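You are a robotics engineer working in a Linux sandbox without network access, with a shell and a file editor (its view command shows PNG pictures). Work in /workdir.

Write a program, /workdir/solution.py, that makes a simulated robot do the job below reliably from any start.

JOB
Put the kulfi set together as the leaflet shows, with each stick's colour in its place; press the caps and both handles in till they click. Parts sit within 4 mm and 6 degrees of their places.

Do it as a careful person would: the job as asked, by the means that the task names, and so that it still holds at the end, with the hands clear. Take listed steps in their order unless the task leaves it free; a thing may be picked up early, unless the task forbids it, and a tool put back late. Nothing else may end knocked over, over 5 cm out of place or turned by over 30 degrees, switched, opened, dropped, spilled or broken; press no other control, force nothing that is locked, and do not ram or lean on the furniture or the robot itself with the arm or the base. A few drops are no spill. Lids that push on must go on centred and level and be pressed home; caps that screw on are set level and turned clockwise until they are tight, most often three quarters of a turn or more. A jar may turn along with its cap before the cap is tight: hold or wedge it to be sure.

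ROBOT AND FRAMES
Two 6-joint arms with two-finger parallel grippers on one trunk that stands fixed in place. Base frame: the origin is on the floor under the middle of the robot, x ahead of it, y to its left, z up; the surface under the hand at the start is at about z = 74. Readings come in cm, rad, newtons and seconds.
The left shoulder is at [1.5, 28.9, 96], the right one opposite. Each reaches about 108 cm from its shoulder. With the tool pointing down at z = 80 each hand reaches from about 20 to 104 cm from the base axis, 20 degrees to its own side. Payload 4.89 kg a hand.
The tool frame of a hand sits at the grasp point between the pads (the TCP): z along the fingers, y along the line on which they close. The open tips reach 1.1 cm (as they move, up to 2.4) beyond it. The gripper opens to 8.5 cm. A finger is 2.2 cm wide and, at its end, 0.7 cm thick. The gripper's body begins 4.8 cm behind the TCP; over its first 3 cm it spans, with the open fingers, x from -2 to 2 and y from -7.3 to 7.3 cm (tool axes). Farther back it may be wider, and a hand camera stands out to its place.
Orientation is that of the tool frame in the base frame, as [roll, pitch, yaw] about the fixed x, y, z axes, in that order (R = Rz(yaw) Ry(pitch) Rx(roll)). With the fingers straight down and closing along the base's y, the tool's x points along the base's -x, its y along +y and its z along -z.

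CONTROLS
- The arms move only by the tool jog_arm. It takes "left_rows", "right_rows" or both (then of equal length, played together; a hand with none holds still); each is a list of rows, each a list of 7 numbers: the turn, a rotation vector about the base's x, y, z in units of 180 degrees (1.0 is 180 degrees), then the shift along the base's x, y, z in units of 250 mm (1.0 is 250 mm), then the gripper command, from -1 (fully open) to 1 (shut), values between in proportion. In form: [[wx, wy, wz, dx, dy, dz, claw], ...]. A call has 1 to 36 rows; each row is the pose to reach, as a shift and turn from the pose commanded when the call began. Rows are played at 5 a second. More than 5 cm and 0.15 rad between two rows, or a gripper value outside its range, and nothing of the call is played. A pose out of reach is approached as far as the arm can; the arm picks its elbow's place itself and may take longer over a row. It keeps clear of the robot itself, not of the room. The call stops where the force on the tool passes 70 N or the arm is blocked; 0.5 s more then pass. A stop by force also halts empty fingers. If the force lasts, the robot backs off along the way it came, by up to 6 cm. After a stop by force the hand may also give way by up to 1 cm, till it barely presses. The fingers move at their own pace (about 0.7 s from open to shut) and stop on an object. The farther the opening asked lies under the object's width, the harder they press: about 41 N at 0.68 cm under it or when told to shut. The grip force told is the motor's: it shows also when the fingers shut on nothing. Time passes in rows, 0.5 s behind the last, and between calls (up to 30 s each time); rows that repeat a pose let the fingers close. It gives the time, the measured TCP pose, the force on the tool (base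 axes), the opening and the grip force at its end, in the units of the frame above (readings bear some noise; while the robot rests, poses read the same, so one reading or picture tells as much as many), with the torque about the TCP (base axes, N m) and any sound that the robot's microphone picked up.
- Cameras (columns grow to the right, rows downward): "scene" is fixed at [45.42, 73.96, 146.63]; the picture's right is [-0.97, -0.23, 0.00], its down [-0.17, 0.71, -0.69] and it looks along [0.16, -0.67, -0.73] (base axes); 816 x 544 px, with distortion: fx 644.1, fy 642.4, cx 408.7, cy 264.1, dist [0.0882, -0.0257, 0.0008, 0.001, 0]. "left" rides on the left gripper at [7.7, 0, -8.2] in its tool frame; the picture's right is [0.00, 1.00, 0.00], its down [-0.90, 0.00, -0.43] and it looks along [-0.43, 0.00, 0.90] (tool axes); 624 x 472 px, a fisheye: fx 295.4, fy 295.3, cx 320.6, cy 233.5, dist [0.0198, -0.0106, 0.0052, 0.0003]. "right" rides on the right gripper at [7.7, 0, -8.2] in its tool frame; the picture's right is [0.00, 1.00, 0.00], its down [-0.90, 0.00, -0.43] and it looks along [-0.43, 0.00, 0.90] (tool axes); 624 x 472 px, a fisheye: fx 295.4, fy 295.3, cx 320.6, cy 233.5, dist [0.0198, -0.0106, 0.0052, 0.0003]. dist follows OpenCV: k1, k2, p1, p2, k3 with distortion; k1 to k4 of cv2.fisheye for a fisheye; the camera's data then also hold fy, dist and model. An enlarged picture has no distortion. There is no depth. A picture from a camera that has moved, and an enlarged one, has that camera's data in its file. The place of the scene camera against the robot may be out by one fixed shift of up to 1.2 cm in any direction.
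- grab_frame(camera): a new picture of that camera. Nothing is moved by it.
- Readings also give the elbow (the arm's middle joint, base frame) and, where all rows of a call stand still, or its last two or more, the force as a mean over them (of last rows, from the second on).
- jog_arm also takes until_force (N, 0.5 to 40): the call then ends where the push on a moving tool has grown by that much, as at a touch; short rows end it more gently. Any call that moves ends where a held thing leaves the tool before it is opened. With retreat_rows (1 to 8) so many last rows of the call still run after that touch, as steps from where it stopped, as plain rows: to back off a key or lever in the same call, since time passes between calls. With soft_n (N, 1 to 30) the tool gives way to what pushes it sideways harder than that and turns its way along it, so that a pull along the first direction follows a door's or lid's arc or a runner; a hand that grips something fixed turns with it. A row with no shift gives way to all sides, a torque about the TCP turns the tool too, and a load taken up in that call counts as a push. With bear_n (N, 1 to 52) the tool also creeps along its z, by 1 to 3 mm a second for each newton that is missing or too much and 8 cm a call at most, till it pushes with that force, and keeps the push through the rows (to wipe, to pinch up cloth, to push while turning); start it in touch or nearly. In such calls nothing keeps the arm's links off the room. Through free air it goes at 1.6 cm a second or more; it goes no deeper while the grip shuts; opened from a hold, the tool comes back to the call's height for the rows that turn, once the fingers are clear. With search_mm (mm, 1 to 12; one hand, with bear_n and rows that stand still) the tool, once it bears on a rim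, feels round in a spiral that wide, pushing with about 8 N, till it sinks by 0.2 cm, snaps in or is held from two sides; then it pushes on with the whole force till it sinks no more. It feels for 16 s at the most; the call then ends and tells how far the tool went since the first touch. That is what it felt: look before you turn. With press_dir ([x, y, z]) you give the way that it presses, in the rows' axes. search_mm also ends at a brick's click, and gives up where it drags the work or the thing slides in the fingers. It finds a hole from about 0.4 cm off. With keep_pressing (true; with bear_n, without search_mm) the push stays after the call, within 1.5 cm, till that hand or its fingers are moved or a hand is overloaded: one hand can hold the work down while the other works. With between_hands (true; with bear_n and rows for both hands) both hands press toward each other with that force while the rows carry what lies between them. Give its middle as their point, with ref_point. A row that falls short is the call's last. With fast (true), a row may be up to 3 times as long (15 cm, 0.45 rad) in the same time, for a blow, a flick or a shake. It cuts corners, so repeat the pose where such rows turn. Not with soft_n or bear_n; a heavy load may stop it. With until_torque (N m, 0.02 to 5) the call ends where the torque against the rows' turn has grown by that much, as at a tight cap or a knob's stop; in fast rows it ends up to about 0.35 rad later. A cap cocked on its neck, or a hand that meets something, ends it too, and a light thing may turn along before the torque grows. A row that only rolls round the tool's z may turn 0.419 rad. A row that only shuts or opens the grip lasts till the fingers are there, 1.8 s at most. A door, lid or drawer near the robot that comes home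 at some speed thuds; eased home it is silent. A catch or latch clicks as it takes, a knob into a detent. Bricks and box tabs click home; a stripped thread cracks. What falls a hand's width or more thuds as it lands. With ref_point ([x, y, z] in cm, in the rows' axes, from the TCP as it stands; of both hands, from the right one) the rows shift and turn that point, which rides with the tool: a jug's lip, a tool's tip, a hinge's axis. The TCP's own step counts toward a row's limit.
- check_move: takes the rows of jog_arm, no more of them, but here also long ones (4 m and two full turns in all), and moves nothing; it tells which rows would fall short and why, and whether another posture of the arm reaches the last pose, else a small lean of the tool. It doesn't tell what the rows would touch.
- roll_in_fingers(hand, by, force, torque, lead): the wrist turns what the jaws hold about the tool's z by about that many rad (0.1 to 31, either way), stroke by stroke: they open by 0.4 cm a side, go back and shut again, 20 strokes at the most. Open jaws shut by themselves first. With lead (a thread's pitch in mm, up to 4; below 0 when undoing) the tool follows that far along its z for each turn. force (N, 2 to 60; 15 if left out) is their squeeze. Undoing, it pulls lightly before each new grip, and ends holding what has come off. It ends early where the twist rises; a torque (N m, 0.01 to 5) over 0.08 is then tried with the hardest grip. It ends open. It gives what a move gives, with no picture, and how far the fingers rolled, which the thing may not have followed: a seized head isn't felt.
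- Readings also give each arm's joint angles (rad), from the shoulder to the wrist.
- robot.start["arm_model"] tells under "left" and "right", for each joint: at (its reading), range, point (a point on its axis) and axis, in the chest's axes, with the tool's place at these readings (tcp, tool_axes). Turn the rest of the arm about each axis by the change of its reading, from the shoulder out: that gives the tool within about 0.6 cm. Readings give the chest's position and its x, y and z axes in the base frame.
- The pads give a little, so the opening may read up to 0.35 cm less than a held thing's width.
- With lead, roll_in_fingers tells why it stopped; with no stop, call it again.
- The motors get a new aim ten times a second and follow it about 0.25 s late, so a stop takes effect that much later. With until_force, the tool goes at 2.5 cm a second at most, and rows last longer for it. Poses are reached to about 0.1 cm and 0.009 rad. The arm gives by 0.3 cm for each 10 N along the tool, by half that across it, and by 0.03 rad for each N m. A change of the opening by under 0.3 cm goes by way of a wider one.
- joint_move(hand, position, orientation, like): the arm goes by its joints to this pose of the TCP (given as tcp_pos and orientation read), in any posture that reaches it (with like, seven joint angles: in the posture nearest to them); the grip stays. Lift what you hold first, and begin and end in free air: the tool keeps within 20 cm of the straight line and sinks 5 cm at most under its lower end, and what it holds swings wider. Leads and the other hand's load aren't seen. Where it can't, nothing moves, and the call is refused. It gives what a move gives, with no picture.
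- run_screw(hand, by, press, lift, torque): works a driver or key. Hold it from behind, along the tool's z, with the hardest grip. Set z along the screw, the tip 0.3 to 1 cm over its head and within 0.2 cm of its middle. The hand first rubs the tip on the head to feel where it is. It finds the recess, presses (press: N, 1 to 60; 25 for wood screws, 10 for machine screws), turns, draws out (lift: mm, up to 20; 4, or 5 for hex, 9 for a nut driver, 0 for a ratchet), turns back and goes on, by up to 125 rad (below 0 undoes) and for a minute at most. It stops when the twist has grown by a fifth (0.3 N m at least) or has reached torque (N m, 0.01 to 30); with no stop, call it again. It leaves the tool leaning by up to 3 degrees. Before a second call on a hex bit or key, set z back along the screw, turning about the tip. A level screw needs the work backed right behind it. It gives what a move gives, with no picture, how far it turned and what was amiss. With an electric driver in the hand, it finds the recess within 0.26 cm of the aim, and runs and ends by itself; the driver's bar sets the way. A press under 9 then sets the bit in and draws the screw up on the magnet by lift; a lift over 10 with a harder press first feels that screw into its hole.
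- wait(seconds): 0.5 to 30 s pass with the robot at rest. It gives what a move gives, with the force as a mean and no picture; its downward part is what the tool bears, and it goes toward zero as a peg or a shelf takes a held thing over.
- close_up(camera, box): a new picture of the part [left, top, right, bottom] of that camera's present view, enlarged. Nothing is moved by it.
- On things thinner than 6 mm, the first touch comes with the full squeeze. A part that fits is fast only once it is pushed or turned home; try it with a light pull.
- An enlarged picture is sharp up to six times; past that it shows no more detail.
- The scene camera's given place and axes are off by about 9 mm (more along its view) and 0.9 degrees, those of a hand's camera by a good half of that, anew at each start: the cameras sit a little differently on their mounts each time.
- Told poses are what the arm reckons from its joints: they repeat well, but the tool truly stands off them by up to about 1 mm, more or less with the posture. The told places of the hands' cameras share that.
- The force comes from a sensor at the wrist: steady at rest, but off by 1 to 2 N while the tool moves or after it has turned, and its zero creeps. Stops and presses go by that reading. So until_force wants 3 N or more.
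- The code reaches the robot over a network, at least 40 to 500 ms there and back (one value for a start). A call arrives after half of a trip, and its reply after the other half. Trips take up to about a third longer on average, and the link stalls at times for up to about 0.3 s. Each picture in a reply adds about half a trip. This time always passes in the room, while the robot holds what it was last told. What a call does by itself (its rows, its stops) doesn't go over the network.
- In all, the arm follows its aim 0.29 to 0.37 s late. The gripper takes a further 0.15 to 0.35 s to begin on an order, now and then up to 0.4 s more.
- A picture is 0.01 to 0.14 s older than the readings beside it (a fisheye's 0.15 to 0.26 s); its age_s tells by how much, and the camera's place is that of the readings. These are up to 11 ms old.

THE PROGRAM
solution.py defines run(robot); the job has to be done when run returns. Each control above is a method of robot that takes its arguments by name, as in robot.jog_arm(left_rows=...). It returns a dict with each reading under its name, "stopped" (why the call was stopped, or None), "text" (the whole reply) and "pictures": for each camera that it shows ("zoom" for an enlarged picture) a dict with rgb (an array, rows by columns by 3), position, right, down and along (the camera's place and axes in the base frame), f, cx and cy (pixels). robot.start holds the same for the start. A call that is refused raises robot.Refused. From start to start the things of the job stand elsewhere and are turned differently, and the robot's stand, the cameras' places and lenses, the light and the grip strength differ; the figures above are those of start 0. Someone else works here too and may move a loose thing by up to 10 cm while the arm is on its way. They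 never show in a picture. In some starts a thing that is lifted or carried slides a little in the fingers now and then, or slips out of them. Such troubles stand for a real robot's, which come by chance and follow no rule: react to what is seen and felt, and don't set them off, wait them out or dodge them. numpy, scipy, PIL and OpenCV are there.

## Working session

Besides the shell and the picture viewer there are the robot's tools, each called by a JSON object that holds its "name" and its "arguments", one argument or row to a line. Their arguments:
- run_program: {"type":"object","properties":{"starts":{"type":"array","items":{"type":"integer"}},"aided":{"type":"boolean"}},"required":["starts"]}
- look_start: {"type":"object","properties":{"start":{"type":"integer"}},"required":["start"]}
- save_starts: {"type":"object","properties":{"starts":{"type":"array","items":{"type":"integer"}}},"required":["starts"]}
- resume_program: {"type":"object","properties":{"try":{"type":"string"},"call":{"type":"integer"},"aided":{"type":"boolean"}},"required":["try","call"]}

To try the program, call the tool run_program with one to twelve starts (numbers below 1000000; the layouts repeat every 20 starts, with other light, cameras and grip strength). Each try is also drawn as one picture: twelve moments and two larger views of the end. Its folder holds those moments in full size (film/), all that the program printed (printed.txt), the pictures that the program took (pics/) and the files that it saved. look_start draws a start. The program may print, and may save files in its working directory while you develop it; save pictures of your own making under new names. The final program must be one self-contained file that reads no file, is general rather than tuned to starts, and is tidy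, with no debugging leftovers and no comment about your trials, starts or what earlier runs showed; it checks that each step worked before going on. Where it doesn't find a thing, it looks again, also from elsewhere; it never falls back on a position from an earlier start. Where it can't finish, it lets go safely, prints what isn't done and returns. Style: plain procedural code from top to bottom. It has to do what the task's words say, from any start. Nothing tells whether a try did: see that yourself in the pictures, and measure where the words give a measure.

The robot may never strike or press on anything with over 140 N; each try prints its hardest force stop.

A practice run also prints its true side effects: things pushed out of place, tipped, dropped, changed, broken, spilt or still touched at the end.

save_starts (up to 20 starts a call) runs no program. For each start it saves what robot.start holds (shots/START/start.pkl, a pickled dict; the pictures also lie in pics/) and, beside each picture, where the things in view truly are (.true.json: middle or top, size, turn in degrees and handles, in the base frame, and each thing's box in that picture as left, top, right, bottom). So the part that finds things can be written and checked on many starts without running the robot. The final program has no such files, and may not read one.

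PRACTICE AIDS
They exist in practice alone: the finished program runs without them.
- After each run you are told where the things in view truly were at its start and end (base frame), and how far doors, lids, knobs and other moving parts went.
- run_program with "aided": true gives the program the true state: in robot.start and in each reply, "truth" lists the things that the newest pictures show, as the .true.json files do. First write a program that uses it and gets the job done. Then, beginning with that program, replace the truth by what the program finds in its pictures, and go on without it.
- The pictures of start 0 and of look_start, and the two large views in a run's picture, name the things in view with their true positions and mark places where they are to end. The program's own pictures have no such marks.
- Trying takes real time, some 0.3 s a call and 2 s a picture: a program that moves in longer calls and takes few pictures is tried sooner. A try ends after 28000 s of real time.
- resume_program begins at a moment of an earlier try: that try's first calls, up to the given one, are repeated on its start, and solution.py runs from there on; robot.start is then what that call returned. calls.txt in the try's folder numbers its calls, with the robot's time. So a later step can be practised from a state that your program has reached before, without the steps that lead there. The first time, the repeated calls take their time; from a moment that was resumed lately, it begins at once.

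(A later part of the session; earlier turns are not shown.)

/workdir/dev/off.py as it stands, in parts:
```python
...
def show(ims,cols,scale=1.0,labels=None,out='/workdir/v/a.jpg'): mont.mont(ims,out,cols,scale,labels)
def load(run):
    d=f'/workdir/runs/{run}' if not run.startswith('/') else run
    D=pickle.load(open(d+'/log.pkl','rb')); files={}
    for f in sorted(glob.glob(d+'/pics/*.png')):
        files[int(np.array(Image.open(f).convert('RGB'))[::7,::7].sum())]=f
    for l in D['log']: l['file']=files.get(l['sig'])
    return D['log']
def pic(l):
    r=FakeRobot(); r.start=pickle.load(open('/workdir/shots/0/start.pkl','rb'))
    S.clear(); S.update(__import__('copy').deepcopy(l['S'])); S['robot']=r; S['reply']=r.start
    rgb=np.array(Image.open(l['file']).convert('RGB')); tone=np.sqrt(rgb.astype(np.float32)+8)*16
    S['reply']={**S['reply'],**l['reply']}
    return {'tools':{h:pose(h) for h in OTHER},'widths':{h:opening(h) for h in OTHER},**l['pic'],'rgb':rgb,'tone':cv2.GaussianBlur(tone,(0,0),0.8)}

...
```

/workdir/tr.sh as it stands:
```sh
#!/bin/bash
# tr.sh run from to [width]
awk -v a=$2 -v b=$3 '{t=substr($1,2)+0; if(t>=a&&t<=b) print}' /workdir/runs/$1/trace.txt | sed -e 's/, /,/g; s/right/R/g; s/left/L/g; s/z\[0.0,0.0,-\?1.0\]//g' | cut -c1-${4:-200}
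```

{"name": "run_program", "arguments": {
  "starts": [3,5,6,8,9,10,11,12,13,14,15,16]
}}

```text
start 3: the program ran to its end; ended at 842 s after 472 calls; force stops 0; side effects: none; picture: runs/013_start3/film.png
truly, at the start (base frame, cm): kulfi stand middle [60.3, 2.6, 76.8], turned 180.0 degrees; kulfi mould middle [46.8, 36.1, 79.0], turned -90.0 degrees; kulfi stick middle [49.6, -26.1, 79.7], turned -90.0 degrees; kulfi mould middle [46.8, 27.1, 79.0], turned -90.0 degrees; kulfi stick middle [43.1, -20.4, 79.7], turned -90.0 degrees; kulfi mould middle [46.7, 18.1, 79.0], turned -90.0 degrees; kulfi stick middle [43.2, -31.5, 79.7], turned -90.0 degrees; kulfi mould middle [56.8, 36.1, 79.0], turned -90.0 degrees; kulfi stick middle [49.7, -20.4, 79.7], turned -90.0 degrees; kulfi mould middle [56.8, 27.1, 79.0], turned -90.0 degrees; kulfi stick middle [43.2, -26.0, 79.7], turned -90.0 degrees; kulfi mould middle [56.7, 18.1, 79.0], turned -90.0 degrees; kulfi stick middle [49.6, -31.6, 79.7], turned -90.0 degrees; mould cap middle [55.1, -28.7, 75.4], turned -8.0 degrees; mould cap middle [55.3, -40.3, 75.4], turned 109.0 degrees; mould cap middle [82.8, -27.6, 75.0], turned -132.0 degrees
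truly, at the end (base frame, cm): kulfi stand middle [60.3, 2.6, 76.8], turned 180.0 degrees; kulfi mould middle [66.8, -1.2, 79.4], turned -155.0 degrees; kulfi stick middle [66.8, -1.3, 83.5], turned -76.0 degrees; kulfi mould middle [53.9, -1.1, 79.4], turned -158.0 degrees; kulfi stick middle [54.0, 6.5, 83.5], turned -75.0 degrees; kulfi mould middle [66.8, 6.4, 79.4], turned -172.0 degrees; kulfi stick middle [53.9, -1.1, 83.5], turned -19.0 degrees; kulfi mould middle [54.0, 6.5, 79.4], turned -141.0 degrees; kulfi stick middle [66.8, 6.4, 83.5], turned -78.0 degrees; kulfi mould middle [60.4, 6.4, 79.4], turned -153.0 degrees; kulfi stick middle [60.4, 6.4, 83.5], turned -73.0 degrees; kulfi mould middle [60.4, -1.2, 79.4], turned -168.0 degrees; kulfi stick middle [60.3, -1.2, 83.5], turned -88.0 degrees; mould cap middle [60.4, -1.2, 84.2], turned -128.0 degrees; mould cap middle [66.8, 6.4, 84.2], turned 153.0 degrees; mould cap middle [66.8, -1.2, 84.2], turned -108.0 degrees
The kulfi set is put together.
END sim 842 real 1337 cpu 76 pics 138 [3, 3, 3, 3, 3, 3] [0, 1]

start 5: the program ran to its end; ended at 832 s after 451 calls; force stops 0; side effects: none; picture: runs/013_start5/film.png
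truly, at the start (base frame, cm): kulfi stand middle [67.5, 2.0, 76.8], turned -2.0 degrees; kulfi mould middle [50.3, 42.4, 79.0], turned -85.0 degrees; kulfi stick middle [54.6, -21.1, 79.7], turned -90.0 degrees; kulfi mould middle [51.2, 33.4, 79.0], turned -85.0 degrees; kulfi stick middle [48.1, -15.4, 79.7], turned -90.0 degrees; kulfi mould middle [52.0, 24.5, 79.0], turned -85.0 degrees; kulfi stick middle [48.2, -26.5, 79.7], turned -90.0 degrees; kulfi mould middle [60.3, 43.3, 79.0], turned -85.0 degrees; kulfi stick middle [54.6, -15.4, 79.7], turned -90.0 degrees; kulfi mould middle [61.1, 34.4, 79.0], turned -85.0 degrees; kulfi stick middle [48.2, -21.0, 79.7], turned -90.0 degrees; kulfi mould middle [62.0, 25.4, 79.0], turned -85.0 degrees; kulfi stick middle [54.6, -26.6, 79.7], turned -90.0 degrees; mould cap middle [83.8, -24.7, 75.0], turned -96.0 degrees; mould cap middle [53.4, -49.6, 75.0], turned 157.0 degrees; mould cap middle [69.4, -19.0, 75.4], turned -144.0 degrees
truly, at the end (base frame, cm): kulfi stand middle [67.5, 2.0, 76.8], turned -2.0 degrees; kulfi mould middle [67.4, -1.8, 79.4], turned -159.0 degrees; kulfi stick middle [61.3, 6.1, 83.5], turned -72.0 degrees; kulfi mould middle [67.7, 5.8, 79.4], turned -158.0 degrees; kulfi stick middle [73.8, -1.9, 83.5], turned -91.0 degrees; kulfi mould middle [61.3, 6.1, 79.4], turned -164.0 degrees; kulfi stick middle [60.9, -1.6, 83.5], turned -110.0 degrees; kulfi mould middle [74.1, 5.6, 79.4], turned -157.0 degrees; kulfi stick middle [74.0, 5.6, 83.5], turned -86.0 degrees; kulfi mould middle [61.0, -1.6, 79.4], turned -160.0 degrees; kulfi stick middle [67.4, -1.8, 83.5], turned -84.0 degrees; kulfi mould middle [73.8, -1.9, 79.4], turned -170.0 degrees; kulfi stick middle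 [67.7, 5.8, 83.5], turned -85.0 degrees; mould cap middle [73.8, -1.9, 84.2], turned -77.0 degrees; mould cap middle [61.0, -1.6, 84.2], turned -121.0 degrees; mould cap middle [67.7, 5.8, 84.2], turned -126.0 degrees
The kulfi set is put together.
END sim 832 real 1311 cpu 62 pics 122 [3, 3, 3, 3, 3, 3] [0, 1]

start 6: the program ran to its end; ended at 1035 s after 554 calls; force stops 0; side effects: none; picture: runs/013_start6/film.png
truly, at the start (base frame, cm): kulfi stand middle [71.6, 7.6, 76.8], turned 175.0 degrees; kulfi mould middle [56.0, 44.2, 79.0], turned -95.0 degrees; kulfi stick middle [59.6, -21.1, 79.7], turned -90.0 degrees; kulfi mould middle [55.2, 35.2, 79.0], turned -95.0 degrees; kulfi stick middle [53.1, -15.4, 79.7], turned -90.0 degrees; kulfi mould middle [54.4, 26.3, 79.0], turned -95.0 degrees; kulfi stick middle [53.2, -26.5, 79.7], turned -90.0 degrees; kulfi mould middle [66.0, 43.3, 79.0], turned -95.0 degrees; kulfi stick middle [59.6, -15.4, 79.7], turned -90.0 degrees; kulfi mould middle [65.2, 34.3, 79.0], turned -95.0 degrees; kulfi stick middle [53.2, -21.0, 79.7], turned -90.0 degrees; kulfi mould middle [64.4, 25.3, 79.0], turned -95.0 degrees; kulfi stick middle [59.6, -26.6, 79.7], turned -90.0 degrees; mould cap middle [86.9, -40.8, 75.0], turned -35.0 degrees; mould cap middle [67.7, -24.0, 75.4], turned -170.0 degrees; mould cap middle [70.0, -32.7, 75.4], turned 143.0 degrees
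truly, at the end (base frame, cm): kulfi stand middle [71.6, 7.6, 76.8], turned 175.0 degrees; kulfi mould middle [77.7, 3.2, 79.4], turned -139.0 degrees; kulfi stick middle [72.0, 11.4, 83.5], turned -52.0 degrees; kulfi mould middle [72.0, 11.4, 79.4], turned -145.0 degrees; kulfi stick middle [65.6, 12.0, 83.5], turned -79.0 degrees; kulfi mould middle [65.7, 12.0, 79.4], turned -152.0 degrees; kulfi stick middle [65.0, 4.4, 83.5], turned -24.0 degrees; kulfi mould middle [78.4, 10.8, 79.4], turned -136.0 degrees; kulfi stick middle [78.4, 10.8, 83.5], turned -80.0 degrees; kulfi mould middle [71.3, 3.9, 79.4], turned -147.0 degrees; kulfi stick middle [77.7, 3.1, 83.5], turned -83.0 degrees; kulfi mould middle [64.9, 4.4, 79.4], turned -154.0 degrees; kulfi stick middle [71.2, 3.9, 83.5], turned -93.0 degrees; mould cap middle [78.4, 10.8, 84.2], turned -1.0 degrees; mould cap middle [71.3, 3.9, 84.2], turned -92.0 degrees; mould cap middle [65.7, 12.0, 84.2], turned -158.0 degrees
Not done: the click of a cap or a handle
END sim 1035 real 1569 cpu 59 pics 135 [3, 3, 3, 3, 3, 3] [0, 1]

start 8: the program ran to its end; ended at 994 s after 433 calls; force stops 0; side effects: none; picture: runs/013_start8/film.png
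truly, at the start (base frame, cm): kulfi stand middle [64.6, 2.3, 76.8], turned -14.0 degrees; kulfi mould middle [53.5, 40.1, 79.0], turned -77.0 degrees; kulfi stick middle [59.6, -21.1, 79.7], turned -90.0 degrees; kulfi mould middle [55.5, 31.3, 79.0], turned -77.0 degrees; kulfi stick middle [53.1, -15.4, 79.7], turned -90.0 degrees; kulfi mould middle [57.4, 22.6, 79.0], turned -77.0 degrees; kulfi stick middle [53.2, -26.5, 79.7], turned -90.0 degrees; kulfi mould middle [63.3, 42.3, 79.0], turned -77.0 degrees; kulfi stick middle [59.6, -15.4, 79.7], turned -90.0 degrees; kulfi mould middle [65.2, 33.5, 79.0], turned -77.0 degrees; kulfi stick middle [53.2, -21.0, 79.7], turned -90.0 degrees; kulfi mould middle [67.2, 24.7, 79.0], turned -77.0 degrees; kulfi stick middle [59.6, -26.6, 79.7], turned -90.0 degrees; mould cap middle [74.6, -20.5, 75.4], turned -47.0 degrees; mould cap middle [68.1, -50.1, 75.0], turned -155.0 degrees; mould cap middle [65.6, -27.3, 75.4], turned 75.0 degrees
truly, at the end (base frame, cm): kulfi stand middle [64.6, 2.2, 76.8], turned -15.0 degrees; kulfi mould middle [65.5, 6.0, 79.4], turned -164.0 degrees; kulfi stick middle [59.4, 7.6, 83.5], turned -69.0 degrees; kulfi mould middle [57.4, 0.2, 79.4], turned -173.0 degrees; kulfi stick middle [65.5, 6.0, 83.5], turned -81.0 degrees; kulfi mould middle [69.8, -3.0, 79.4], turned 177.0 degrees; kulfi stick middle [57.4, 0.2, 83.5], turned -106.0 degrees; kulfi mould middle [59.4, 7.6, 79.4], turned -165.0 degrees; kulfi stick middle [71.7, 4.3, 83.5], turned -81.0 degrees; kulfi mould middle [63.6, -1.5, 79.4], turned -173.0 degrees; kulfi stick middle [63.6, -1.4, 83.5], turned -79.0 degrees; kulfi mould middle [71.7, 4.4, 79.4], turned -174.0 degrees; kulfi stick middle [69.9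, -3.1, 83.5], turned -90.0 degrees; mould cap middle [71.7, 4.4, 84.2], turned -29.0 degrees; mould cap middle [63.6, -1.5, 84.2], turned -45.0 degrees; mould cap middle [59.4, 7.6, 84.2], turned -44.0 degrees
The kulfi set is put together.
END sim 994 real 1410 cpu 64 pics 117 [3, 3, 3, 3, 3, 3] [0, 1]

start 9: the program ran to its end; ended at 906 s after 439 calls; force stops 0; side effects: none; picture: runs/013_start9/film.png
truly, at the start (base frame, cm): kulfi stand middle [74.5, 6.7, 76.8], turned -179.0 degrees; kulfi mould middle [60.3, 45.4, 79.0], turned -89.0 degrees; kulfi stick middle [64.6, -21.1, 79.7], turned -90.0 degrees; kulfi mould middle [60.4, 36.4, 79.0], turned -89.0 degrees; kulfi stick middle [58.1, -15.4, 79.7], turned -90.0 degrees; kulfi mould middle [60.6, 27.4, 79.0], turned -89.0 degrees; kulfi stick middle [58.2, -26.5, 79.7], turned -90.0 degrees; kulfi mould middle [70.3, 45.6, 79.0], turned -89.0 degrees; kulfi stick middle [64.6, -15.4, 79.7], turned -90.0 degrees; kulfi mould middle [70.4, 36.6, 79.0], turned -89.0 degrees; kulfi stick middle [58.2, -21.0, 79.7], turned -90.0 degrees; kulfi mould middle [70.6, 27.6, 79.0], turned -89.0 degrees; kulfi stick middle [64.6, -26.6, 79.7], turned -90.0 degrees; mould cap middle [55.2, -2.8, 75.0], turned 10.0 degrees; mould cap middle [94.1, -31.2, 75.0], turned -138.0 degrees; mould cap middle [78.2, -49.8, 75.0], turned -89.0 degrees
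truly, at the end (base frame, cm): kulfi stand middle [74.6, 6.6, 76.8], turned -179.0 degrees; kulfi mould middle [74.7, 2.9, 79.4], turned -135.0 degrees; kulfi stick middle [81.2, 2.9, 83.5], turned -77.0 degrees; kulfi mould middle [74.6, 10.4, 79.4], turned -157.0 degrees; kulfi stick middle [74.7, 2.8, 83.5], turned -83.0 degrees; kulfi mould middle [81.1, 2.9, 79.4], turned -164.0 degrees; kulfi stick middle [68.2, 2.8, 83.5], turned -115.0 degrees; kulfi mould middle [81.0, 10.6, 79.4], turned -141.0 degrees; kulfi stick middle [81.0, 10.6, 83.5], turned -86.0 degrees; kulfi mould middle [68.1, 10.4, 79.4], turned -156.0 degrees; kulfi stick middle [74.6, 10.5, 83.5], turned -78.0 degrees; kulfi mould middle [68.3, 2.8, 79.4], turned -159.0 degrees; kulfi stick middle [68.2, 10.3, 83.5], turned -79.0 degrees; mould cap middle [81.1, 2.9, 84.2], turned 3.0 degrees; mould cap middle [81.0, 10.6, 84.2], turned -110.0 degrees; mould cap middle [68.3, 2.8, 84.2], turned 7.0 degrees
The kulfi set is put together.
END sim 906 real 1381 cpu 63 pics 121 [3, 3, 3, 3, 3, 3] [0, 1]

start 10: the program ran to its end; ended at 947 s after 533 calls; force stops 0; side effects: none; picture: runs/013_start10/film.png
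truly, at the start (base frame, cm): kulfi stand middle [71.6, 2.8, 76.8], turned -89.0 degrees; kulfi mould middle [63.3, 43.4, 79.0], turned -94.0 degrees; kulfi stick middle [64.6, -21.1, 79.7], turned -90.0 degrees; kulfi mould middle [62.6, 34.4, 79.0], turned -94.0 degrees; kulfi stick middle [58.1, -15.4, 79.7], turned -90.0 degrees; kulfi mould middle [62.0, 25.5, 79.0], turned -94.0 degrees; kulfi stick middle [58.2, -26.5, 79.7], turned -90.0 degrees; kulfi mould middle [73.2, 42.7, 79.0], turned -94.0 degrees; kulfi stick middle [64.6, -15.4, 79.7], turned -90.0 degrees; kulfi mould middle [72.6, 33.7, 79.0], turned -94.0 degrees; kulfi stick middle [58.2, -21.0, 79.7], turned -90.0 degrees; kulfi mould middle [72.0, 24.8, 79.0], turned -94.0 degrees; kulfi stick middle [64.6, -26.6, 79.7], turned -90.0 degrees; mould cap middle [80.1, -25.3, 75.4], turned -159.0 degrees; mould cap middle [70.7, -31.7, 75.4], turned 19.0 degrees; mould cap middle [55.4, -47.2, 75.0], turned 60.0 degrees
truly, at the end (base frame, cm): kulfi stand middle [71.6, 2.8, 76.8], turned -89.0 degrees; kulfi mould middle [75.4, 2.9, 79.4], turned -125.0 degrees; kulfi stick middle [67.8, 2.8, 83.5], turned -73.0 degrees; kulfi mould middle [67.8, 2.8, 79.4], turned -141.0 degrees; kulfi stick middle [75.4, 3.0, 83.5], turned -84.0 degrees; kulfi mould middle [75.3, 9.3, 79.4], turned -157.0 degrees; kulfi stick middle [75.5, -3.5, 83.5], turned -33.0 degrees; kulfi mould middle [67.7, 9.2, 79.4], turned -135.0 degrees; kulfi stick middle [67.8, 9.2, 83.5], turned -75.0 degrees; kulfi mould middle [75.5, -3.5, 79.4], turned -139.0 degrees; kulfi stick middle [75.3, 9.3, 83.5], turned -79.0 degrees; kulfi mould middle [68.0, -3.6, 79.4], turned -144.0 degrees; kulfi stick middle [68.0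, -3.7, 83.5], turned -95.0 degrees; mould cap middle [75.3, 9.3, 84.2], turned -135.0 degrees; mould cap middle [67.7, 9.2, 84.2], turned -92.0 degrees; mould cap middle [75.5, -3.5, 84.2], turned 139.0 degrees
The kulfi set is put together.
END sim 947 real 1501 cpu 88 pics 166 [3, 3, 3, 3, 3, 3] [0, 1]

start 11: the program ran to its end; ended at 872 s after 490 calls; force stops 0; side effects: none; picture: runs/013_start11/film.png
truly, at the start (base frame, cm): kulfi stand middle [57.5, -1.8, 76.8], turned 81.0 degrees; kulfi mould middle [52.1, 39.7, 79.0], turned -93.0 degrees; kulfi stick middle [54.6, -26.1, 79.7], turned -90.0 degrees; kulfi mould middle [51.6, 30.7, 79.0], turned -93.0 degrees; kulfi stick middle [48.1, -20.4, 79.7], turned -90.0 degrees; kulfi mould middle [51.0, 21.7, 79.0], turned -93.0 degrees; kulfi stick middle [48.2, -31.5, 79.7], turned -90.0 degrees; kulfi mould middle [62.1, 39.1, 79.0], turned -93.0 degrees; kulfi stick middle [54.7, -20.4, 79.7], turned -90.0 degrees; kulfi mould middle [61.5, 30.1, 79.0], turned -93.0 degrees; kulfi stick middle [48.2, -26.0, 79.7], turned -90.0 degrees; kulfi mould middle [61.0, 21.1, 79.0], turned -93.0 degrees; kulfi stick middle [54.6, -31.6, 79.7], turned -90.0 degrees; mould cap middle [43.4, -7.4, 75.0], turned -105.0 degrees; mould cap middle [60.7, -56.2, 75.0], turned 36.0 degrees; mould cap middle [60.6, -32.7, 75.4], turned -144.0 degrees
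truly, at the end (base frame, cm): kulfi stand middle [57.5, -1.8, 76.8], turned 81.0 degrees; kulfi mould middle [53.8, -1.1, 79.4], turned -140.0 degrees; kulfi stick middle [61.3, -2.4, 83.5], turned -72.0 degrees; kulfi mould middle [61.3, -2.3, 79.4], turned -156.0 degrees; kulfi stick middle [62.4, 4.0, 83.5], turned -78.0 degrees; kulfi mould middle [62.3, 4.0, 79.4], turned -160.0 degrees; kulfi stick middle [60.2, -8.6, 83.5], turned -28.0 degrees; kulfi mould middle [52.8, -7.5, 79.4], turned -145.0 degrees; kulfi stick middle [54.8, 5.2, 83.5], turned -71.0 degrees; kulfi mould middle [60.2, -8.7, 79.4], turned -159.0 degrees; kulfi stick middle [52.7, -7.5, 83.5], turned -75.0 degrees; kulfi mould middle [54.8, 5.2, 79.4], turned -153.0 degrees; kulfi stick middle [53.7, -1.1, 83.5], turned -84.0 degrees; mould cap middle [61.3, -2.3, 84.2], turned -113.0 degrees; mould cap middle [52.8, -7.5, 84.2], turned 155.0 degrees; mould cap middle [53.8, -1.1, 84.2], turned 105.0 degrees
Not done: 1 of the handles
END sim 872 real 1400 cpu 79 pics 145 [3, 3, 3, 3, 3, 3] [0]

start 12: the program ran to its end; ended at 783 s after 432 calls; force stops 0; side effects: none; picture: runs/013_start12/film.png
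truly, at the start (base frame, cm): kulfi stand middle [65.6, 3.0, 76.8], turned -91.0 degrees; kulfi mould middle [55.5, 45.9, 79.0], turned -95.0 degrees; kulfi stick middle [59.6, -21.1, 79.7], turned -90.0 degrees; kulfi mould middle [54.7, 36.9, 79.0], turned -95.0 degrees; kulfi stick middle [53.1, -15.4, 79.7], turned -90.0 degrees; kulfi mould middle [53.8, 28.0, 79.0], turned -95.0 degrees; kulfi stick middle [53.2, -26.5, 79.7], turned -90.0 degrees; kulfi mould middle [65.4, 45.0, 79.0], turned -95.0 degrees; kulfi stick middle [59.6, -15.4, 79.7], turned -90.0 degrees; kulfi mould middle [64.6, 36.0, 79.0], turned -95.0 degrees; kulfi stick middle [53.2, -21.0, 79.7], turned -90.0 degrees; kulfi mould middle [63.8, 27.1, 79.0], turned -95.0 degrees; kulfi stick middle [59.6, -26.6, 79.7], turned -90.0 degrees; mould cap middle [81.2, 2.0, 75.0], turned 144.0 degrees; mould cap middle [63.8, -48.9, 75.0], turned -134.0 degrees; mould cap middle [74.9, -27.5, 75.4], turned -150.0 degrees
truly, at the end (base frame, cm): kulfi stand middle [65.5, 3.0, 76.8], turned -91.0 degrees; kulfi mould middle [69.4, 3.0, 79.4], turned -134.0 degrees; kulfi stick middle [69.4, 9.4, 83.5], turned -73.0 degrees; kulfi mould middle [69.5, 9.4, 79.4], turned -141.0 degrees; kulfi stick middle [69.3, 2.9, 83.5], turned -85.0 degrees; kulfi mould middle [61.9, 9.6, 79.4], turned -150.0 degrees; kulfi stick middle [69.3, -3.3, 83.5], turned -121.0 degrees; kulfi mould middle [61.8, 3.2, 79.4], turned -125.0 degrees; kulfi stick middle [61.8, 9.6, 83.5], turned -74.0 degrees; kulfi mould middle [61.7, -3.2, 79.4], turned -132.0 degrees; kulfi stick middle [61.8, 3.2, 83.5], turned -76.0 degrees; kulfi mould middle [69.3, -3.4, 79.4], turned -145.0 degrees; kulfi stick middle [61.6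, -3.3, 83.5], turned -86.0 degrees; mould cap middle [61.9, 9.6, 84.2], turned 164.0 degrees; mould cap middle [61.7, -3.2, 84.2], turned -10.0 degrees; mould cap middle [69.4, 3.0, 84.2], turned -129.0 degrees
The kulfi set is put together.
END sim 783 real 1209 cpu 53 pics 118 [3, 3, 3, 3, 3, 3] [0, 1]

start 13: the program ran to its end; ended at 846 s after 440 calls; force stops 0; side effects: none; picture: runs/013_start13/film.png
truly, at the start (base frame, cm): kulfi stand middle [54.5, -2.9, 76.8], turned 28.0 degrees; kulfi mould middle [48.1, 37.4, 79.0], turned -78.0 degrees; kulfi stick middle [54.6, -26.1, 79.7], turned -90.0 degrees; kulfi mould middle [50.0, 28.6, 79.0], turned -78.0 degrees; kulfi stick middle [48.1, -20.4, 79.7], turned -90.0 degrees; kulfi mould middle [51.9, 19.8, 79.0], turned -78.0 degrees; kulfi stick middle [48.2, -31.5, 79.7], turned -90.0 degrees; kulfi mould middle [57.9, 39.5, 79.0], turned -78.0 degrees; kulfi stick middle [54.7, -20.4, 79.7], turned -90.0 degrees; kulfi mould middle [59.8, 30.7, 79.0], turned -78.0 degrees; kulfi stick middle [48.2, -26.0, 79.7], turned -90.0 degrees; kulfi mould middle [61.7, 21.9, 79.0], turned -78.0 degrees; kulfi stick middle [54.6, -31.6, 79.7], turned -90.0 degrees; mould cap middle [49.0, -54.4, 75.0], turned -5.0 degrees; mould cap middle [69.1, -24.0, 75.4], turned -141.0 degrees; mould cap middle [68.3, -52.4, 75.0], turned -92.0 degrees
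truly, at the end (base frame, cm): kulfi stand middle [54.5, -2.9, 76.8], turned 28.0 degrees; kulfi mould middle [58.5, 3.5, 79.4], turned -155.0 degrees; kulfi stick middle [47.1, -2.4, 83.5], turned -63.0 degrees; kulfi mould middle [62.0, -3.2, 79.4], turned -172.0 degrees; kulfi stick middle [61.9, -3.2, 83.5], turned -89.0 degrees; kulfi mould middle [50.7, -9.2, 79.4], turned 177.0 degrees; kulfi stick middle [50.7, -9.2, 83.5], turned -22.0 degrees; kulfi mould middle [52.7, 0.6, 79.4], turned -153.0 degrees; kulfi stick middle [58.5, 3.5, 83.5], turned -74.0 degrees; kulfi mould middle [47.1, -2.4, 79.4], turned -151.0 degrees; kulfi stick middle [56.4, -6.2, 83.5], turned -75.0 degrees; kulfi mould middle [56.3, -6.2, 79.4], turned -177.0 degrees; kulfi stick middle [52.7, 0.6, 83.5], turned -82.0 degrees; mould cap middle [56.3, -6.2, 84.2], turned 54.0 degrees; mould cap middle [58.5, 3.5, 84.2], turned -116.0 degrees; mould cap middle [47.1, -2.4, 84.2], turned 6.0 degrees
The kulfi set is put together.
END sim 846 real 1316 cpu 57 pics 121 [3, 3, 3, 3, 3, 3] [0, 1]

start 14: the program ran to its end; ended at 894 s after 479 calls; force stops 0; side effects: none; picture: runs/013_start14/film.png
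truly, at the start (base frame, cm): kulfi stand middle [76.3, 3.0, 76.8], turned -96.0 degrees; kulfi mould middle [57.9, 45.0, 79.0], turned -86.0 degrees; kulfi stick middle [64.6, -21.1, 79.7], turned -90.0 degrees; kulfi mould middle [58.5, 36.0, 79.0], turned -86.0 degrees; kulfi stick middle [58.1, -15.4, 79.7], turned -90.0 degrees; kulfi mould middle [59.2, 27.0, 79.0], turned -86.0 degrees; kulfi stick middle [58.2, -26.5, 79.7], turned -90.0 degrees; kulfi mould middle [67.9, 45.7, 79.0], turned -86.0 degrees; kulfi stick middle [64.6, -15.4, 79.7], turned -90.0 degrees; kulfi mould middle [68.5, 36.7, 79.0], turned -86.0 degrees; kulfi stick middle [58.2, -21.0, 79.7], turned -90.0 degrees; kulfi mould middle [69.1, 27.7, 79.0], turned -86.0 degrees; kulfi stick middle [64.6, -26.6, 79.7], turned -90.0 degrees; mould cap middle [58.4, 11.2, 75.0], turned 58.0 degrees; mould cap middle [73.7, -16.5, 75.4], turned 8.0 degrees; mould cap middle [98.4, -31.0, 75.0], turned -30.0 degrees
truly, at the end (base frame, cm): kulfi stand middle [76.3, 3.0, 76.8], turned -96.0 degrees; kulfi mould middle [79.5, -3.6, 79.4], turned -138.0 degrees; kulfi stick middle [80.7, 9.0, 83.5], turned -75.0 degrees; kulfi mould middle [72.5, 3.5, 79.4], turned -150.0 degrees; kulfi stick middle [79.9, 2.7, 83.5], turned -86.0 degrees; kulfi mould middle [80.0, 2.7, 79.4], turned -159.0 degrees; kulfi stick middle [79.5, -3.7, 83.5], turned -34.0 degrees; kulfi mould middle [73.2, 9.8, 79.4], turned -143.0 degrees; kulfi stick middle [73.2, 9.8, 83.5], turned -78.0 degrees; kulfi mould middle [80.8, 9.0, 79.4], turned -156.0 degrees; kulfi stick middle [72.5, 3.5, 83.5], turned -77.0 degrees; kulfi mould middle [71.9, -2.9, 79.4], turned -158.0 degrees; kulfi stick middle [71.8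, -2.9, 83.5], turned -96.0 degrees; mould cap middle [80.0, 2.7, 84.2], turned 54.0 degrees; mould cap middle [79.5, -3.6, 84.2], turned -68.0 degrees; mould cap middle [72.5, 3.5, 84.2], turned -4.0 degrees
Not done: 1 of the handles
END sim 894 real 1393 cpu 60 pics 142 [3, 3, 3, 3, 3, 3] [0]

start 15: the program ran to its end; ended at 591 s after 326 calls; force stops 0; side effects: none; picture: runs/013_start15/film.png
truly, at the start (base frame, cm): kulfi stand middle [64.4, 3.2, 76.8], turned -88.0 degrees; kulfi mould middle [56.4, 46.5, 79.0], turned -94.0 degrees; kulfi stick middle [59.6, -21.1, 79.7], turned -90.0 degrees; kulfi mould middle [55.7, 37.5, 79.0], turned -94.0 degrees; kulfi stick middle [53.1, -15.4, 79.7], turned -90.0 degrees; kulfi mould middle [55.1, 28.5, 79.0], turned -94.0 degrees; kulfi stick middle [53.2, -26.5, 79.7], turned -90.0 degrees; kulfi mould middle [66.3, 45.8, 79.0], turned -94.0 degrees; kulfi stick middle [59.6, -15.4, 79.7], turned -90.0 degrees; kulfi mould middle [65.7, 36.8, 79.0], turned -94.0 degrees; kulfi stick middle [53.2, -21.0, 79.7], turned -90.0 degrees; kulfi mould middle [65.1, 27.8, 79.0], turned -94.0 degrees; kulfi stick middle [59.6, -26.6, 79.7], turned -90.0 degrees; mould cap middle [50.4, 0.3, 75.0], turned -173.0 degrees; mould cap middle [85.6, -35.2, 75.0], turned -96.0 degrees; mould cap middle [67.4, -38.8, 75.4], turned 20.0 degrees
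truly, at the end (base frame, cm): kulfi stand middle [64.4, 3.2, 76.8], turned -88.0 degrees; kulfi mould middle [60.4, 9.4, 79.4], turned -126.0 degrees; kulfi stick middle [59.7, -21.7, 79.7], turned -87.0 degrees; kulfi mould middle [60.7, 3.1, 79.4], turned -134.0 degrees; kulfi stick middle [53.1, -16.3, 79.7], turned -84.0 degrees; kulfi mould middle [68.5, -3.0, 79.4], turned -147.0 degrees; kulfi stick middle [53.3, -27.3, 79.7], turned -90.0 degrees; kulfi mould middle [60.9, -3.2, 79.4], turned -122.0 degrees; kulfi stick middle [59.6, -16.2, 79.7], turned -85.0 degrees; kulfi mould middle [68.3, 3.3, 79.4], turned -138.0 degrees; kulfi stick middle [53.2, -21.8, 79.7], turned -89.0 degrees; kulfi mould middle [68.0, 9.8, 79.4], turned -153.0 degrees; kulfi stick middle [59.8, -27.2, 79.7], turned -88.0 degrees; mould cap middle [68.3, 3.3, 84.2], turned -175.0 degrees; mould cap middle [68.0, 9.8, 84.2], turned -69.0 degrees; mould cap middle [60.7, 3.1, 84.2], turned -40.0 degrees
Not done: the cap of hole 6 and all later steps
END sim 591 real 953 cpu 51 pics 101 [2, 2, 2, 2, 2, 1] []

start 16: the program ran to its end; ended at 759 s after 448 calls; force stops 0; side effects: none; picture: runs/013_start16/film.png
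truly, at the start (base frame, cm): kulfi stand middle [75.7, 4.3, 76.8], turned -93.0 degrees; kulfi mould middle [64.0, 44.1, 79.0], turned -86.0 degrees; kulfi stick middle [68.8, -20.3, 79.7], turned -91.0 degrees; kulfi mould middle [64.7, 35.2, 79.0], turned -86.0 degrees; kulfi stick middle [62.4, -14.5, 79.7], turned -91.0 degrees; kulfi mould middle [65.3, 26.2, 79.0], turned -86.0 degrees; kulfi stick middle [62.4, -25.6, 79.7], turned -91.0 degrees; kulfi mould middle [74.0, 44.9, 79.0], turned -86.0 degrees; kulfi stick middle [68.9, -14.6, 79.7], turned -91.0 degrees; kulfi mould middle [74.7, 35.9, 79.0], turned -86.0 degrees; kulfi stick middle [62.4, -20.1, 79.7], turned -91.0 degrees; kulfi mould middle [75.3, 26.9, 79.0], turned -86.0 degrees; kulfi stick middle [68.7, -25.8, 79.7], turned -91.0 degrees; mould cap middle [103.2, -37.8, 75.0], turned 127.0 degrees; mould cap middle [83.1, -24.4, 75.4], turned 160.0 degrees; mould cap middle [85.6, -14.3, 75.4], turned 87.0 degrees
truly, at the end (base frame, cm): kulfi stand middle [75.6, 4.3, 76.8], turned -93.0 degrees; kulfi mould middle [79.2, -2.3, 79.4], turned -140.0 degrees; kulfi stick middle [79.8, 10.5, 83.5], turned -67.0 degrees; kulfi mould middle [79.5, 4.2, 79.4], turned -155.0 degrees; kulfi stick middle [79.5, 4.2, 83.5], turned -85.0 degrees; kulfi mould middle [71.5, -1.8, 79.4], turned -149.0 degrees; kulfi stick middle [79.2, -2.3, 83.5], turned -33.0 degrees; kulfi mould middle [79.8, 10.6, 79.4], turned -146.0 degrees; kulfi stick middle [72.1, 10.8, 83.5], turned -76.0 degrees; kulfi mould middle [72.1, 10.9, 79.4], turned -155.0 degrees; kulfi stick middle [71.9, 4.6, 83.5], turned -76.0 degrees; kulfi mould middle [71.9, 4.6, 79.4], turned -153.0 degrees; kulfi stick middle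 [71.6, -1.8, 83.5], turned -96.0 degrees; mould cap middle [72.1, 10.9, 84.2], turned 164.0 degrees; mould cap middle [79.8, 10.6, 84.2], turned -170.0 degrees; mould cap middle [71.9, 4.6, 84.2], turned 64.0 degrees
The kulfi set is put together.
END sim 759 real 1217 cpu 49 pics 121 [3, 3, 3, 3, 3, 3] [0, 1]
```

```bash
cd /workdir && echo == 6; grep -E "heard|press_home|recover|set_down" runs/013_start6/trace.txt | cut -c1-170; ./tr.sh 013_start6 700 900 190 | grep -v -E "look_again|pick_up" | tail -42
```

```text
== 6
[363 #197] JOG right [78.3, 10.68, 85.57] F [-0.1, 0.4, 2.2] o 4.8 ['heard: snap']
[391 #213] JOG right [77.82, 3.26, 85.58] F [0.1, 0.6, 1.0] o 4.84 ['heard: snap']
[415 #227] JOG right [72.09, 11.42, 85.57] F [-0.4, 0.5, 2.9] o 4.84 ['heard: snap']
[444 #243] JOG right [65.68, 11.91, 85.54] F [0.2, -0.1, 0.5] o 4.8 ['heard: snap']
[470 #257] JOG right [71.21, 3.8, 85.56] F [0.0, 0.0, 0.6] o 4.8 ['heard: snap']
[502 #272] JOG right [64.35, 3.82, 85.8] F [-0.6, 0.0, 3.2] o 4.76 ['heard: snap']
[726 #404] JOG right [82.36, 6.67, 87.12] F [0.2, 0.1, -1.7] o 1.32 ['heard: snap']
[728 #405] JOG right [82.39, 6.65, 87.24] F [-0.1, 0.2, -0.3] o 2.24 ['heard: pop']
[750 #415] JOG right [81.63, 6.21, 89.3] F [-2.9, 0.9, 4.8] o 0.0 ['heard: snap']
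[752 #416] JOG right [81.65, 6.12, 90.42] F [-0.5, -0.4, 0.3] o 0.0 ['heard: pop']
[753 #417] press_home (right handle 0) -> None 
[829 #451] JOG right [60.71, 8.76, 87.12] F [0.6, 0.6, 0.4] o 1.36 ['the right tool went since the first touch: [0.04, -0.04, 0.01]', 'heard: snap', 'stopped in row 3 (ri
[863 #468] JOG right [81.31, 6.2, 89.26] F [-7.5, -1.3, 6.5] o 0.0 ['heard: snap']
[864 #469] JOG right [81.37, 6.21, 90.28] F [0.4, -0.1, 0.5] o 0.0 ['heard: pop']
[866 #470] press_home (right handle 0) -> None 
[878 #477] JOG right [60.82, 8.64, 89.38] F [0.8, 0.0, 1.0] o 0.0 ['heard: pop']
[892 #483] press_home (right handle 1) -> None 
[918 #496] press_home (right stick 0) -> None 
[940 #507] press_home (right stick 1) -> None 
[962 #518] press_home (right stick 2) -> None 
[988 #531] press_home (right stick 3) -> None 
[1010 #542] press_home (right stick 4) -> None 
[1032 #553] press_home (right stick 5) -> None 
[730 #407] shows_seated (<pic 109> handle 0) -> True 
[739 #411] JOG R [81.61,6.16,89.29] F [0.6,-0.1,0.3] o 0.0 []
[744 #413] JOG R [81.7,6.13,89.3] F [0.3,0.6,1.6] o 0.0 []
[750 #415] JOG R [81.63,6.21,89.3] F [-2.9,0.9,4.8] o 0.0 ['heard: snap']
[752 #416] JOG R [81.65,6.12,90.42] F [-0.5,-0.4,0.3] o 0.0 ['heard: pop']
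[753 #417] press_home (R handle 0) -> None 
[753 #417] fit_next (handle 0) -> True 
[764 #422] take (R handle ([56.81,-37.5,74.25] ) 1.37) -> True {handle ([0.03,0.02,12.45] z[-0.003,-0.002,-1.0]) 1.36}
[778 #428] measure_hold (R (<pic 111> <pic 112>)) -> 0.86 {handle ([0.14,-0.67,12.33] z[-0.013,0.058,-0.998]) 1.36}
[783 #430] track_stand (R <pic 113>) -> True [71.94,7.91,3.07]
[783 #431] measure_hold (R (<pic 114>)) -> 0.42 {handle ([-1.43,-0.61,13.26] z[-0.013,0.058,-0.998]) 1.36}
[783 #431] find_seat (<pic 114> handle 1 [60.97,8.72,74.65]) -> ([60.88,8.71,74.65] 0.78) 
[785 #433] measure_hold (R (<pic 115>)) -> 0.36 {handle ([-1.43,-0.61,13.26] z[-0.013,0.058,-0.998]) 1.36}
[785 #433] find_seat (<pic 115> handle 1 [60.88,8.71,74.65]) -> ([60.88,8.68,74.65] 0.61) 
[795 #437] insert (R [60.88,8.68,74.65] 1.50 True) -> -0.77 
[809 #443] measure_hold (R (<pic 116> <pic 117>)) -> 0.86 {handle ([0.15,-0.74,12.33] z[-0.013,0.065,-0.998]) 1.36}
[820 #445] track_stand (R <pic 118>) -> True [71.95,7.94,3.07]
[820 #446] measure_hold (R (<pic 119>)) -> 0.33 {handle ([0.15,-0.74,12.33] z[-0.013,0.065,-0.998]) 1.36}
[820 #446] find_seat (<pic 119> handle 1 [60.98,8.75,74.65]) -> ([60.89,8.72,74.65] 0.88) 
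[823 #448] measure_hold (R (<pic 120>)) -> 0.56 {handle ([0.21,-0.88,9.49] z[-0.013,0.064,-0.998]) 1.36}
[823 #448] find_seat (<pic 120> handle 1 [60.89,8.72,74.65]) -> ([60.89,8.73,74.65] 0.82) 
[828 #450] JOG R [60.68,8.79,87.11] F [0.4,0.1,0.8] o 1.36 []
[829 #451] JOG R [60.71,8.76,87.12] F [0.6,0.6,0.4] o 1.36 ['the R tool went since the first touch: [0.04,-0.04,0.01]','heard: snap','stopped in row 3 (R hand): it sank and bears again,or is
[829 #451] insert (R [60.89,8.73,74.65] 1.50 True) -> 2.94 
[832 #453] put_in (R 1) -> None 
[832 #454] shows_seated (<pic 121> handle 1) -> True 
[832 #454] fit_next (handle 1) -> True 
[840 #458] track_stand (R <pic 122>) -> False [71.66,7.62,3.06]
[842 #460] shows_seated (<pic 124> handle 0) -> True 
[852 #464] JOG R [81.36,6.16,89.26] F [0.4,0.5,0.5] o 0.0 []
[857 #466] JOG R [81.34,6.14,89.26] F [0.2,-0.1,-0.1] o 0.0 []
[863 #468] JOG R [81.31,6.2,89.26] F [-7.5,-1.3,6.5] o 0.0 ['heard: snap']
[864 #469] JOG R [81.37,6.21,90.28] F [0.4,-0.1,0.5] o 0.0 ['heard: pop']
[866 #470] press_home (R handle 0) -> None 
[869 #472] track_stand (R <pic 125>) -> True [71.79,7.84,3.07]
[869 #473] shows_seated (<pic 126> handle 1) -> True 
[878 #477] JOG R [60.82,8.64,89.38] F [0.8,0.0,1.0] o 0.0 ['heard: pop']
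[883 #479] JOG R [60.82,8.63,89.37] F [0.3,-0.4,1.6] o 0.0 []
[889 #481] JOG R [60.88,8.68,89.39] F [0.1,0.1,1.8] o 0.0 []
[892 #483] press_home (R handle 1) -> None 
[894 #485] track_stand (R <pic 127>) -> True [71.65,7.57,3.06]
[894 #486] shows_seated (<pic 128> stick 0) -> True 
```

```bash
cd /workdir && for r in 11 14; do echo == $r; ./tr.sh 013_start$r 700 1000 190 | awk '/fit_next \(handle 0/{f=1} f' | head -36; done; echo == 15; ./tr.sh 013_start15 440 1000 210 | tail -32
```

```text
== 11
[758 #419] fit_next (handle 0) -> True 
[761 #421] look_again (R {handle ([51.61,-37.0,74.35] ) 0.67}) -> {handle ([51.68,-37.23,74.35] ) 0.87} 
[768 #424] take (R handle ([51.68,-37.23,74.35] ) 1.37) -> True {handle ([0.05,0.02,12.49] z[-0.002,-0.002,-1.0]) 1.36}
[769 #425] pick_up (R {handle ([51.61,-37.0,74.35] ) 0.67} {0.28 0.65 0.65 1.03 1.03 1.40 1.40 0.65 0.81 0.81 1.12 1.11 2.13 1.45 1.03 1.49 1.11 2.39 1.32 5.81 1.60 2.91 5.00 2.00 12.57 1.60
[782 #430] measure_hold (R (<pic 115> <pic 116>)) -> 0.87 {handle ([-0.05,-0.57,12.24] z[0.001,0.05,-0.999]) 1.36}
[792 #432] track_stand (R <pic 117>) -> True [57.55,-1.71,1.4]
[792 #433] measure_hold (R (<pic 118>)) -> 0.77 {handle ([-0.17,-0.6,12.59] z[0.001,0.05,-0.999]) 1.36}
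[792 #433] find_seat (<pic 118> handle 1 [59.46,9.12,74.75]) -> ([59.37,9.02,74.75] 0.97) 
[794 #435] measure_hold (R (<pic 119>)) -> 0.67 {handle ([-0.16,-0.6,12.61] z[0.001,0.05,-0.999]) 1.36}
[794 #435] find_seat (<pic 119> handle 1 [59.37,9.02,74.75]) -> ([59.36,9.01,74.75] 0.71) 
[798 #437] JOG R [59.23,9.0,90.18] F [0.1,-0.5,0.9] o 1.36 []
[802 #438] JOG R [59.15,9.18,87.11] F [-0.1,0.0,0.7] o 1.36 ['the R tool went since the first touch: [-0.11,0.12,-3.02]','stopped in row 3 (R hand): it sank and bears again,or is held from t
[804 #439] JOG R [59.19,9.09,87.13] F [-0.1,0.0,0.6] o 1.36 []
[806 #440] JOG R [59.16,9.14,87.11] F [0.0,0.1,0.6] o 1.36 []
[806 #440] insert (R [59.36,9.01,74.75] -0.17 True) -> -0.26 
[810 #442] put_in (R 1) -> None 
[810 #443] shows_seated (<pic 120> handle 1) -> False 
[811 #445] track_stand (R <pic 121>) -> True [57.55,-1.73,1.4]
[811 #446] shows_seated (<pic 122> handle 1) -> False 
[814 #448] track_stand (R <pic 123>) -> True [57.52,-1.77,1.4]
[814 #449] shows_seated (<pic 124> handle 1) -> False 
[827 #459] survey (R 1) -> None []
[840 #469] survey (R 2) -> None []
[853 #479] survey (R 3) -> None [('c ',50.6,7.6)]
[866 #489] survey (R 4) -> None []
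[866 #489] fit_next (handle 1) -> False 
== 14
[830 #438] fit_next (handle 0) -> True 
[844 #448] survey (R 1) -> None []
[859 #458] survey (R 2) -> None []
[873 #468] survey (R 3) -> None []
[888 #478] survey (R 4) -> None []
[888 #478] fit_next (handle 1) -> False 
== 15
[456 #246] fit_next (cap 2) -> True 
[461 #248] look_again (R {cap ([67.51,-39.2,74.4] ) 0.80}) -> {cap ([67.55,-38.85,74.4] ) 0.84} 
[468 #251] take (R cap ([67.55,-38.85,74.4] ) 4.80) -> True {cap ([0.0,-0.0,2.47] z[0.007,0.0,-1.0]) 4.83}
[470 #252] pick_up (R {cap ([67.51,-39.2,74.4] ) 0.80} {1.95 2.32 2.70 3.07 3.44}) -> True 
[473 #254] track_stand (R <pic 66>) -> True [64.65,3.09,-1.53]
[473 #255] measure_hold (R (<pic 67>)) -> 0.69 {cap ([-0.18,-0.2,2.51] z[0.002,-0.005,-1.0]) 4.83}
[473 #255] find_seat (<pic 67> cap 4 [60.86,2.93,83.2]) -> ([60.86,3.03,83.2] 0.87) 
[481 #258] JOG R [60.59,3.06,85.7] F [0.4,1.0,1.4] o 4.83 ['heard: snap']
[481 #258] insert (R [60.86,3.03,83.2] 0.82 False) -> -0.01 
[484 #260] put_in (R 4) -> None 
[484 #261] shows_seated (<pic 68> cap 4) -> True 
[484 #261] fit_next (cap 4) -> True 
[488 #263] look_again (R {cap ([53.8,-45.08,74.0] ) 0.85}) -> {cap ([53.75,-45.01,74.0] ) 0.79} 
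[500 #266] take (R cap ([53.75,-45.01,74.0] ) 4.80) -> True {cap ([0.47,-0.0,3.01] z[-0.435,0.0,-0.9]) 4.87}
[502 #267] pick_up (R {cap ([53.8,-45.08,74.0] ) 0.85} {1.98 2.36 2.68 3.05 3.43}) -> True 
[505 #268] put_in (R 5) -> None 
[505 #269] shows_seated (<pic 70> cap 5) -> False 
[509 #271] track_stand (R <pic 71>) -> True [64.54,3.17,-1.53]
[509 #272] shows_seated (<pic 72> cap 5) -> False 
[512 #274] track_stand (R <pic 73>) -> True [64.55,3.16,-1.53]
[512 #275] shows_seated (<pic 74> cap 5) -> False 
[524 #285] survey (R 1) -> None [('sg',53.4,-27.4),('sr',53.2,-21.9),('c ',74.1,2.1),('sy',53.2,-16.4),('h ',57.0,-32.8),('c ',57.2,-41.3),('h ',57.1,-38.0),('sy',59.9,-27.3),('sr',59.8,-21.9),('sg',59.6,-16.5)
[535 #289] look_again (R {cap ([74.12,2.09,74.0] ) 0.54}) -> None 
[535 #289] pick_up (R {cap ([74.12,2.09,74.0] ) 0.54} {1.98 2.36 2.68 3.05 3.43}) -> False 
[539 #292] look_again (R {cap ([57.15,-41.27,74.4] ) 0.44}) -> None 
[539 #292] pick_up (R {cap ([57.15,-41.27,74.4] ) 0.44} {1.98 2.36 2.68 3.05 3.43}) -> False 
[552 #302] survey (R 2) -> None [('sr',59.7,-21.9),('sr',53.3,-22.0),('sg',53.4,-27.4),('sy',59.9,-27.3),('h ',57.1,-32.8),('c ',56.9,-41.0),('h ',57.1,-38.1),('sg',59.8,-16.5),('sy',53.3,-16.5)]
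[559 #305] look_again (R {cap ([56.9,-41.0,74.4] ) 0.44}) -> None 
[559 #305] pick_up (R {cap ([56.9,-41.0,74.4] ) 0.44} {1.98 2.36 2.68 3.05 3.43}) -> False 
[571 #315] survey (R 3) -> None [('sy',53.1,-16.4),('h ',57.1,-32.8),('sr',53.3,-22.0),('sg',59.7,-16.4),('sg',53.4,-27.4),('sy',59.9,-27.3),('sr',59.8,-21.9),('h ',57.2,-38.1)]
[585 #325] survey (R 4) -> None [('sg',53.4,-27.6),('h ',57.1,-32.8),('sr',53.4,-21.9),('h ',57.1,-38.0),('sy',59.9,-27.3),('sg',59.7,-16.3),('sr',59.8,-21.8),('sy',53.4,-16.5)]
[585 #325] fit_next (cap 5) -> False 
```

```bash
cd /workdir && cat > /tmp/v1.py <<'EOF'
exec(open('/workdir/dev/off.py').read())
def raw(run,ks,L=None):
    L=load(run); return [np.clip((pic(L[k])['rgb']/255.)**0.7*255,0,255).astype(np.uint8) for k in ks]
ims=raw('013_start11',[118,119,120,122,124,123])
show(ims,3,0.85,[str(k) for k in [118,119,120,122,124,123]])
EOF
python /tmp/v1.py; grep -E "survey" runs/013_start14/trace.txt | head -3 | cut -c1-400; grep -E "\(R? ?handle|handle" runs/013_start14/trace.txt | head -14 | cut -c1-200;  ./tr.sh 013_start15 484 506 300; ls runs/013_start15/film
```

```text
[49 #30] survey (right 0) -> None [('c ', 73.5, -16.6), ('c ', 89.6, -25.3), ('sy', 64.3, -26.5), ('sg', 58.0, -26.5), ('sg', 64.5, -15.4), ('sr', 64.4, -21.1), ('h ', 61.4, -32.1), ('c ', 59.9, -48.8), ('sr', 58.0, -21.0), ('h ', 61.4, -37.6), ('c ', 98.1, -31.0), ('c ', 58.2, 11.2), ('c ', 55.3, -1.8), ('sy', 57.9, -15.4)]
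[60 #36] survey (left 0) -> None [('c ', 73.5, -16.6), ('c ', 89.6, -25.3), ('sy', 64.3, -26.5), ('sg', 58.0, -26.5), ('sg', 64.5, -15.4), ('sr', 64.4, -21.1), ('h ', 61.4, -32.1), ('c ', 59.9, -48.8), ('sr', 58.0, -21.0), ('h ', 61.4, -37.6), ('c ', 98.1, -31.0), ('c ', 58.2, 11.2), ('c ', 55.3, -1.8), ('sy', 57.9, -15.4), ('m ', 68.4, 36.7), ('m ', 58.4, 36.1), ('m ', 67.7, 45.7), ('m ', 57.7, 4
[844 #448] survey (right 1) -> None []
[731 #387] look_again (right {handle ([61.39, -37.62, 74.19] z[0.0, 0.0, 1.0]) 0.56}) -> {handle ([61.35, -37.16, 74.19] z[0.0, 0.0, 1.0]) 0.95} 
[738 #390] take (right handle ([61.35, -37.16, 74.19] z[0.0, 0.0, 1.0]) 1.37) -> True {handle ([1.74, -1.74, 12.27] z[-0.148, 0.151, -0.977]) 1.36}
[739 #391] pick_up (right {handle ([61.39, -37.62, 74.19] z[0.0, 0.0, 1.0]) 0.56} {inf inf inf inf inf 1.35 1.84 inf 0.76 inf 1.07 inf 2.08 inf 0.98 1.59 inf 2.35 inf 5.76 inf 2.86 4.96 1.95 12.52 inf
[752 #396] measure_hold (right (<pic 105> <pic 106>)) -> 0.86 {handle ([1.79, -2.28, 11.96] z[-0.147, 0.198, -0.969]) 1.36}
[756 #399] measure_hold (right (<pic 108>)) -> 0.62 {handle ([1.77, -2.25, 12.67] z[-0.146, 0.199, -0.969]) 1.36}
[756 #399] find_seat (<pic 108> handle 0 [77.41, 14.04, 74.59]) -> ([77.24, 14.0, 74.59] 0.89) 
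[758 #401] measure_hold (right (<pic 109>)) -> 0.58 {handle ([1.76, -2.25, 12.66] z[-0.146, 0.199, -0.969]) 1.36}
[758 #401] find_seat (<pic 109> handle 0 [77.24, 14.0, 74.59]) -> ([77.24, 14.01, 74.59] 0.80) 
[779 #409] shows_seated (<pic 110> handle 0) -> False 
[782 #412] shows_seated (<pic 112> handle 0) -> False 
[786 #415] shows_seated (<pic 114> handle 0) -> False 
[791 #417] look_again (right {handle ([61.42, -32.08, 74.19] z[0.0, 0.0, 1.0]) 0.60}) -> {handle ([61.35, -31.66, 74.19] z[0.0, 0.0, 1.0]) 0.94} 
[798 #420] take (right handle ([61.35, -31.66, 74.19] z[0.0, 0.0, 1.0]) 1.37) -> True {handle ([1.71, -1.67, 12.22] z[-0.149, 0.145, -0.978]) 1.32}
[800 #421] pick_up (right {handle ([61.42, -32.08, 74.19] z[0.0, 0.0, 1.0]) 0.60} {inf inf inf inf inf 1.36 1.84 inf 0.77 inf 1.08 inf 2.09 inf 0.98 1.59 inf 2.35 inf 5.76 inf 2.86 4.96 1.95 12.52 inf
[484 #260] put_in (R 4) -> None 
[484 #261] shows_seated (<pic 68> cap 4) -> True 
[484 #261] fit_next (cap 4) -> True 
[488 #263] look_again (R {cap ([53.8,-45.08,74.0] ) 0.85}) -> {cap ([53.75,-45.01,74.0] ) 0.79} 
[500 #266] take (R cap ([53.75,-45.01,74.0] ) 4.80) -> True {cap ([0.47,-0.0,3.01] z[-0.435,0.0,-0.9]) 4.87}
[502 #267] pick_up (R {cap ([53.8,-45.08,74.0] ) 0.85} {1.98 2.36 2.68 3.05 3.43}) -> True 
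[505 #268] put_in (R 5) -> None 
[505 #269] shows_seated (<pic 70> cap 5) -> False 
00_0s.png
01_27s.png
02_53s.png
03_89s.png
04_114s.png
05_141s.png
06_177s.png
07_224s.png
08_276s.png
09_383s.png
10_476s.png
11_591s.png
```

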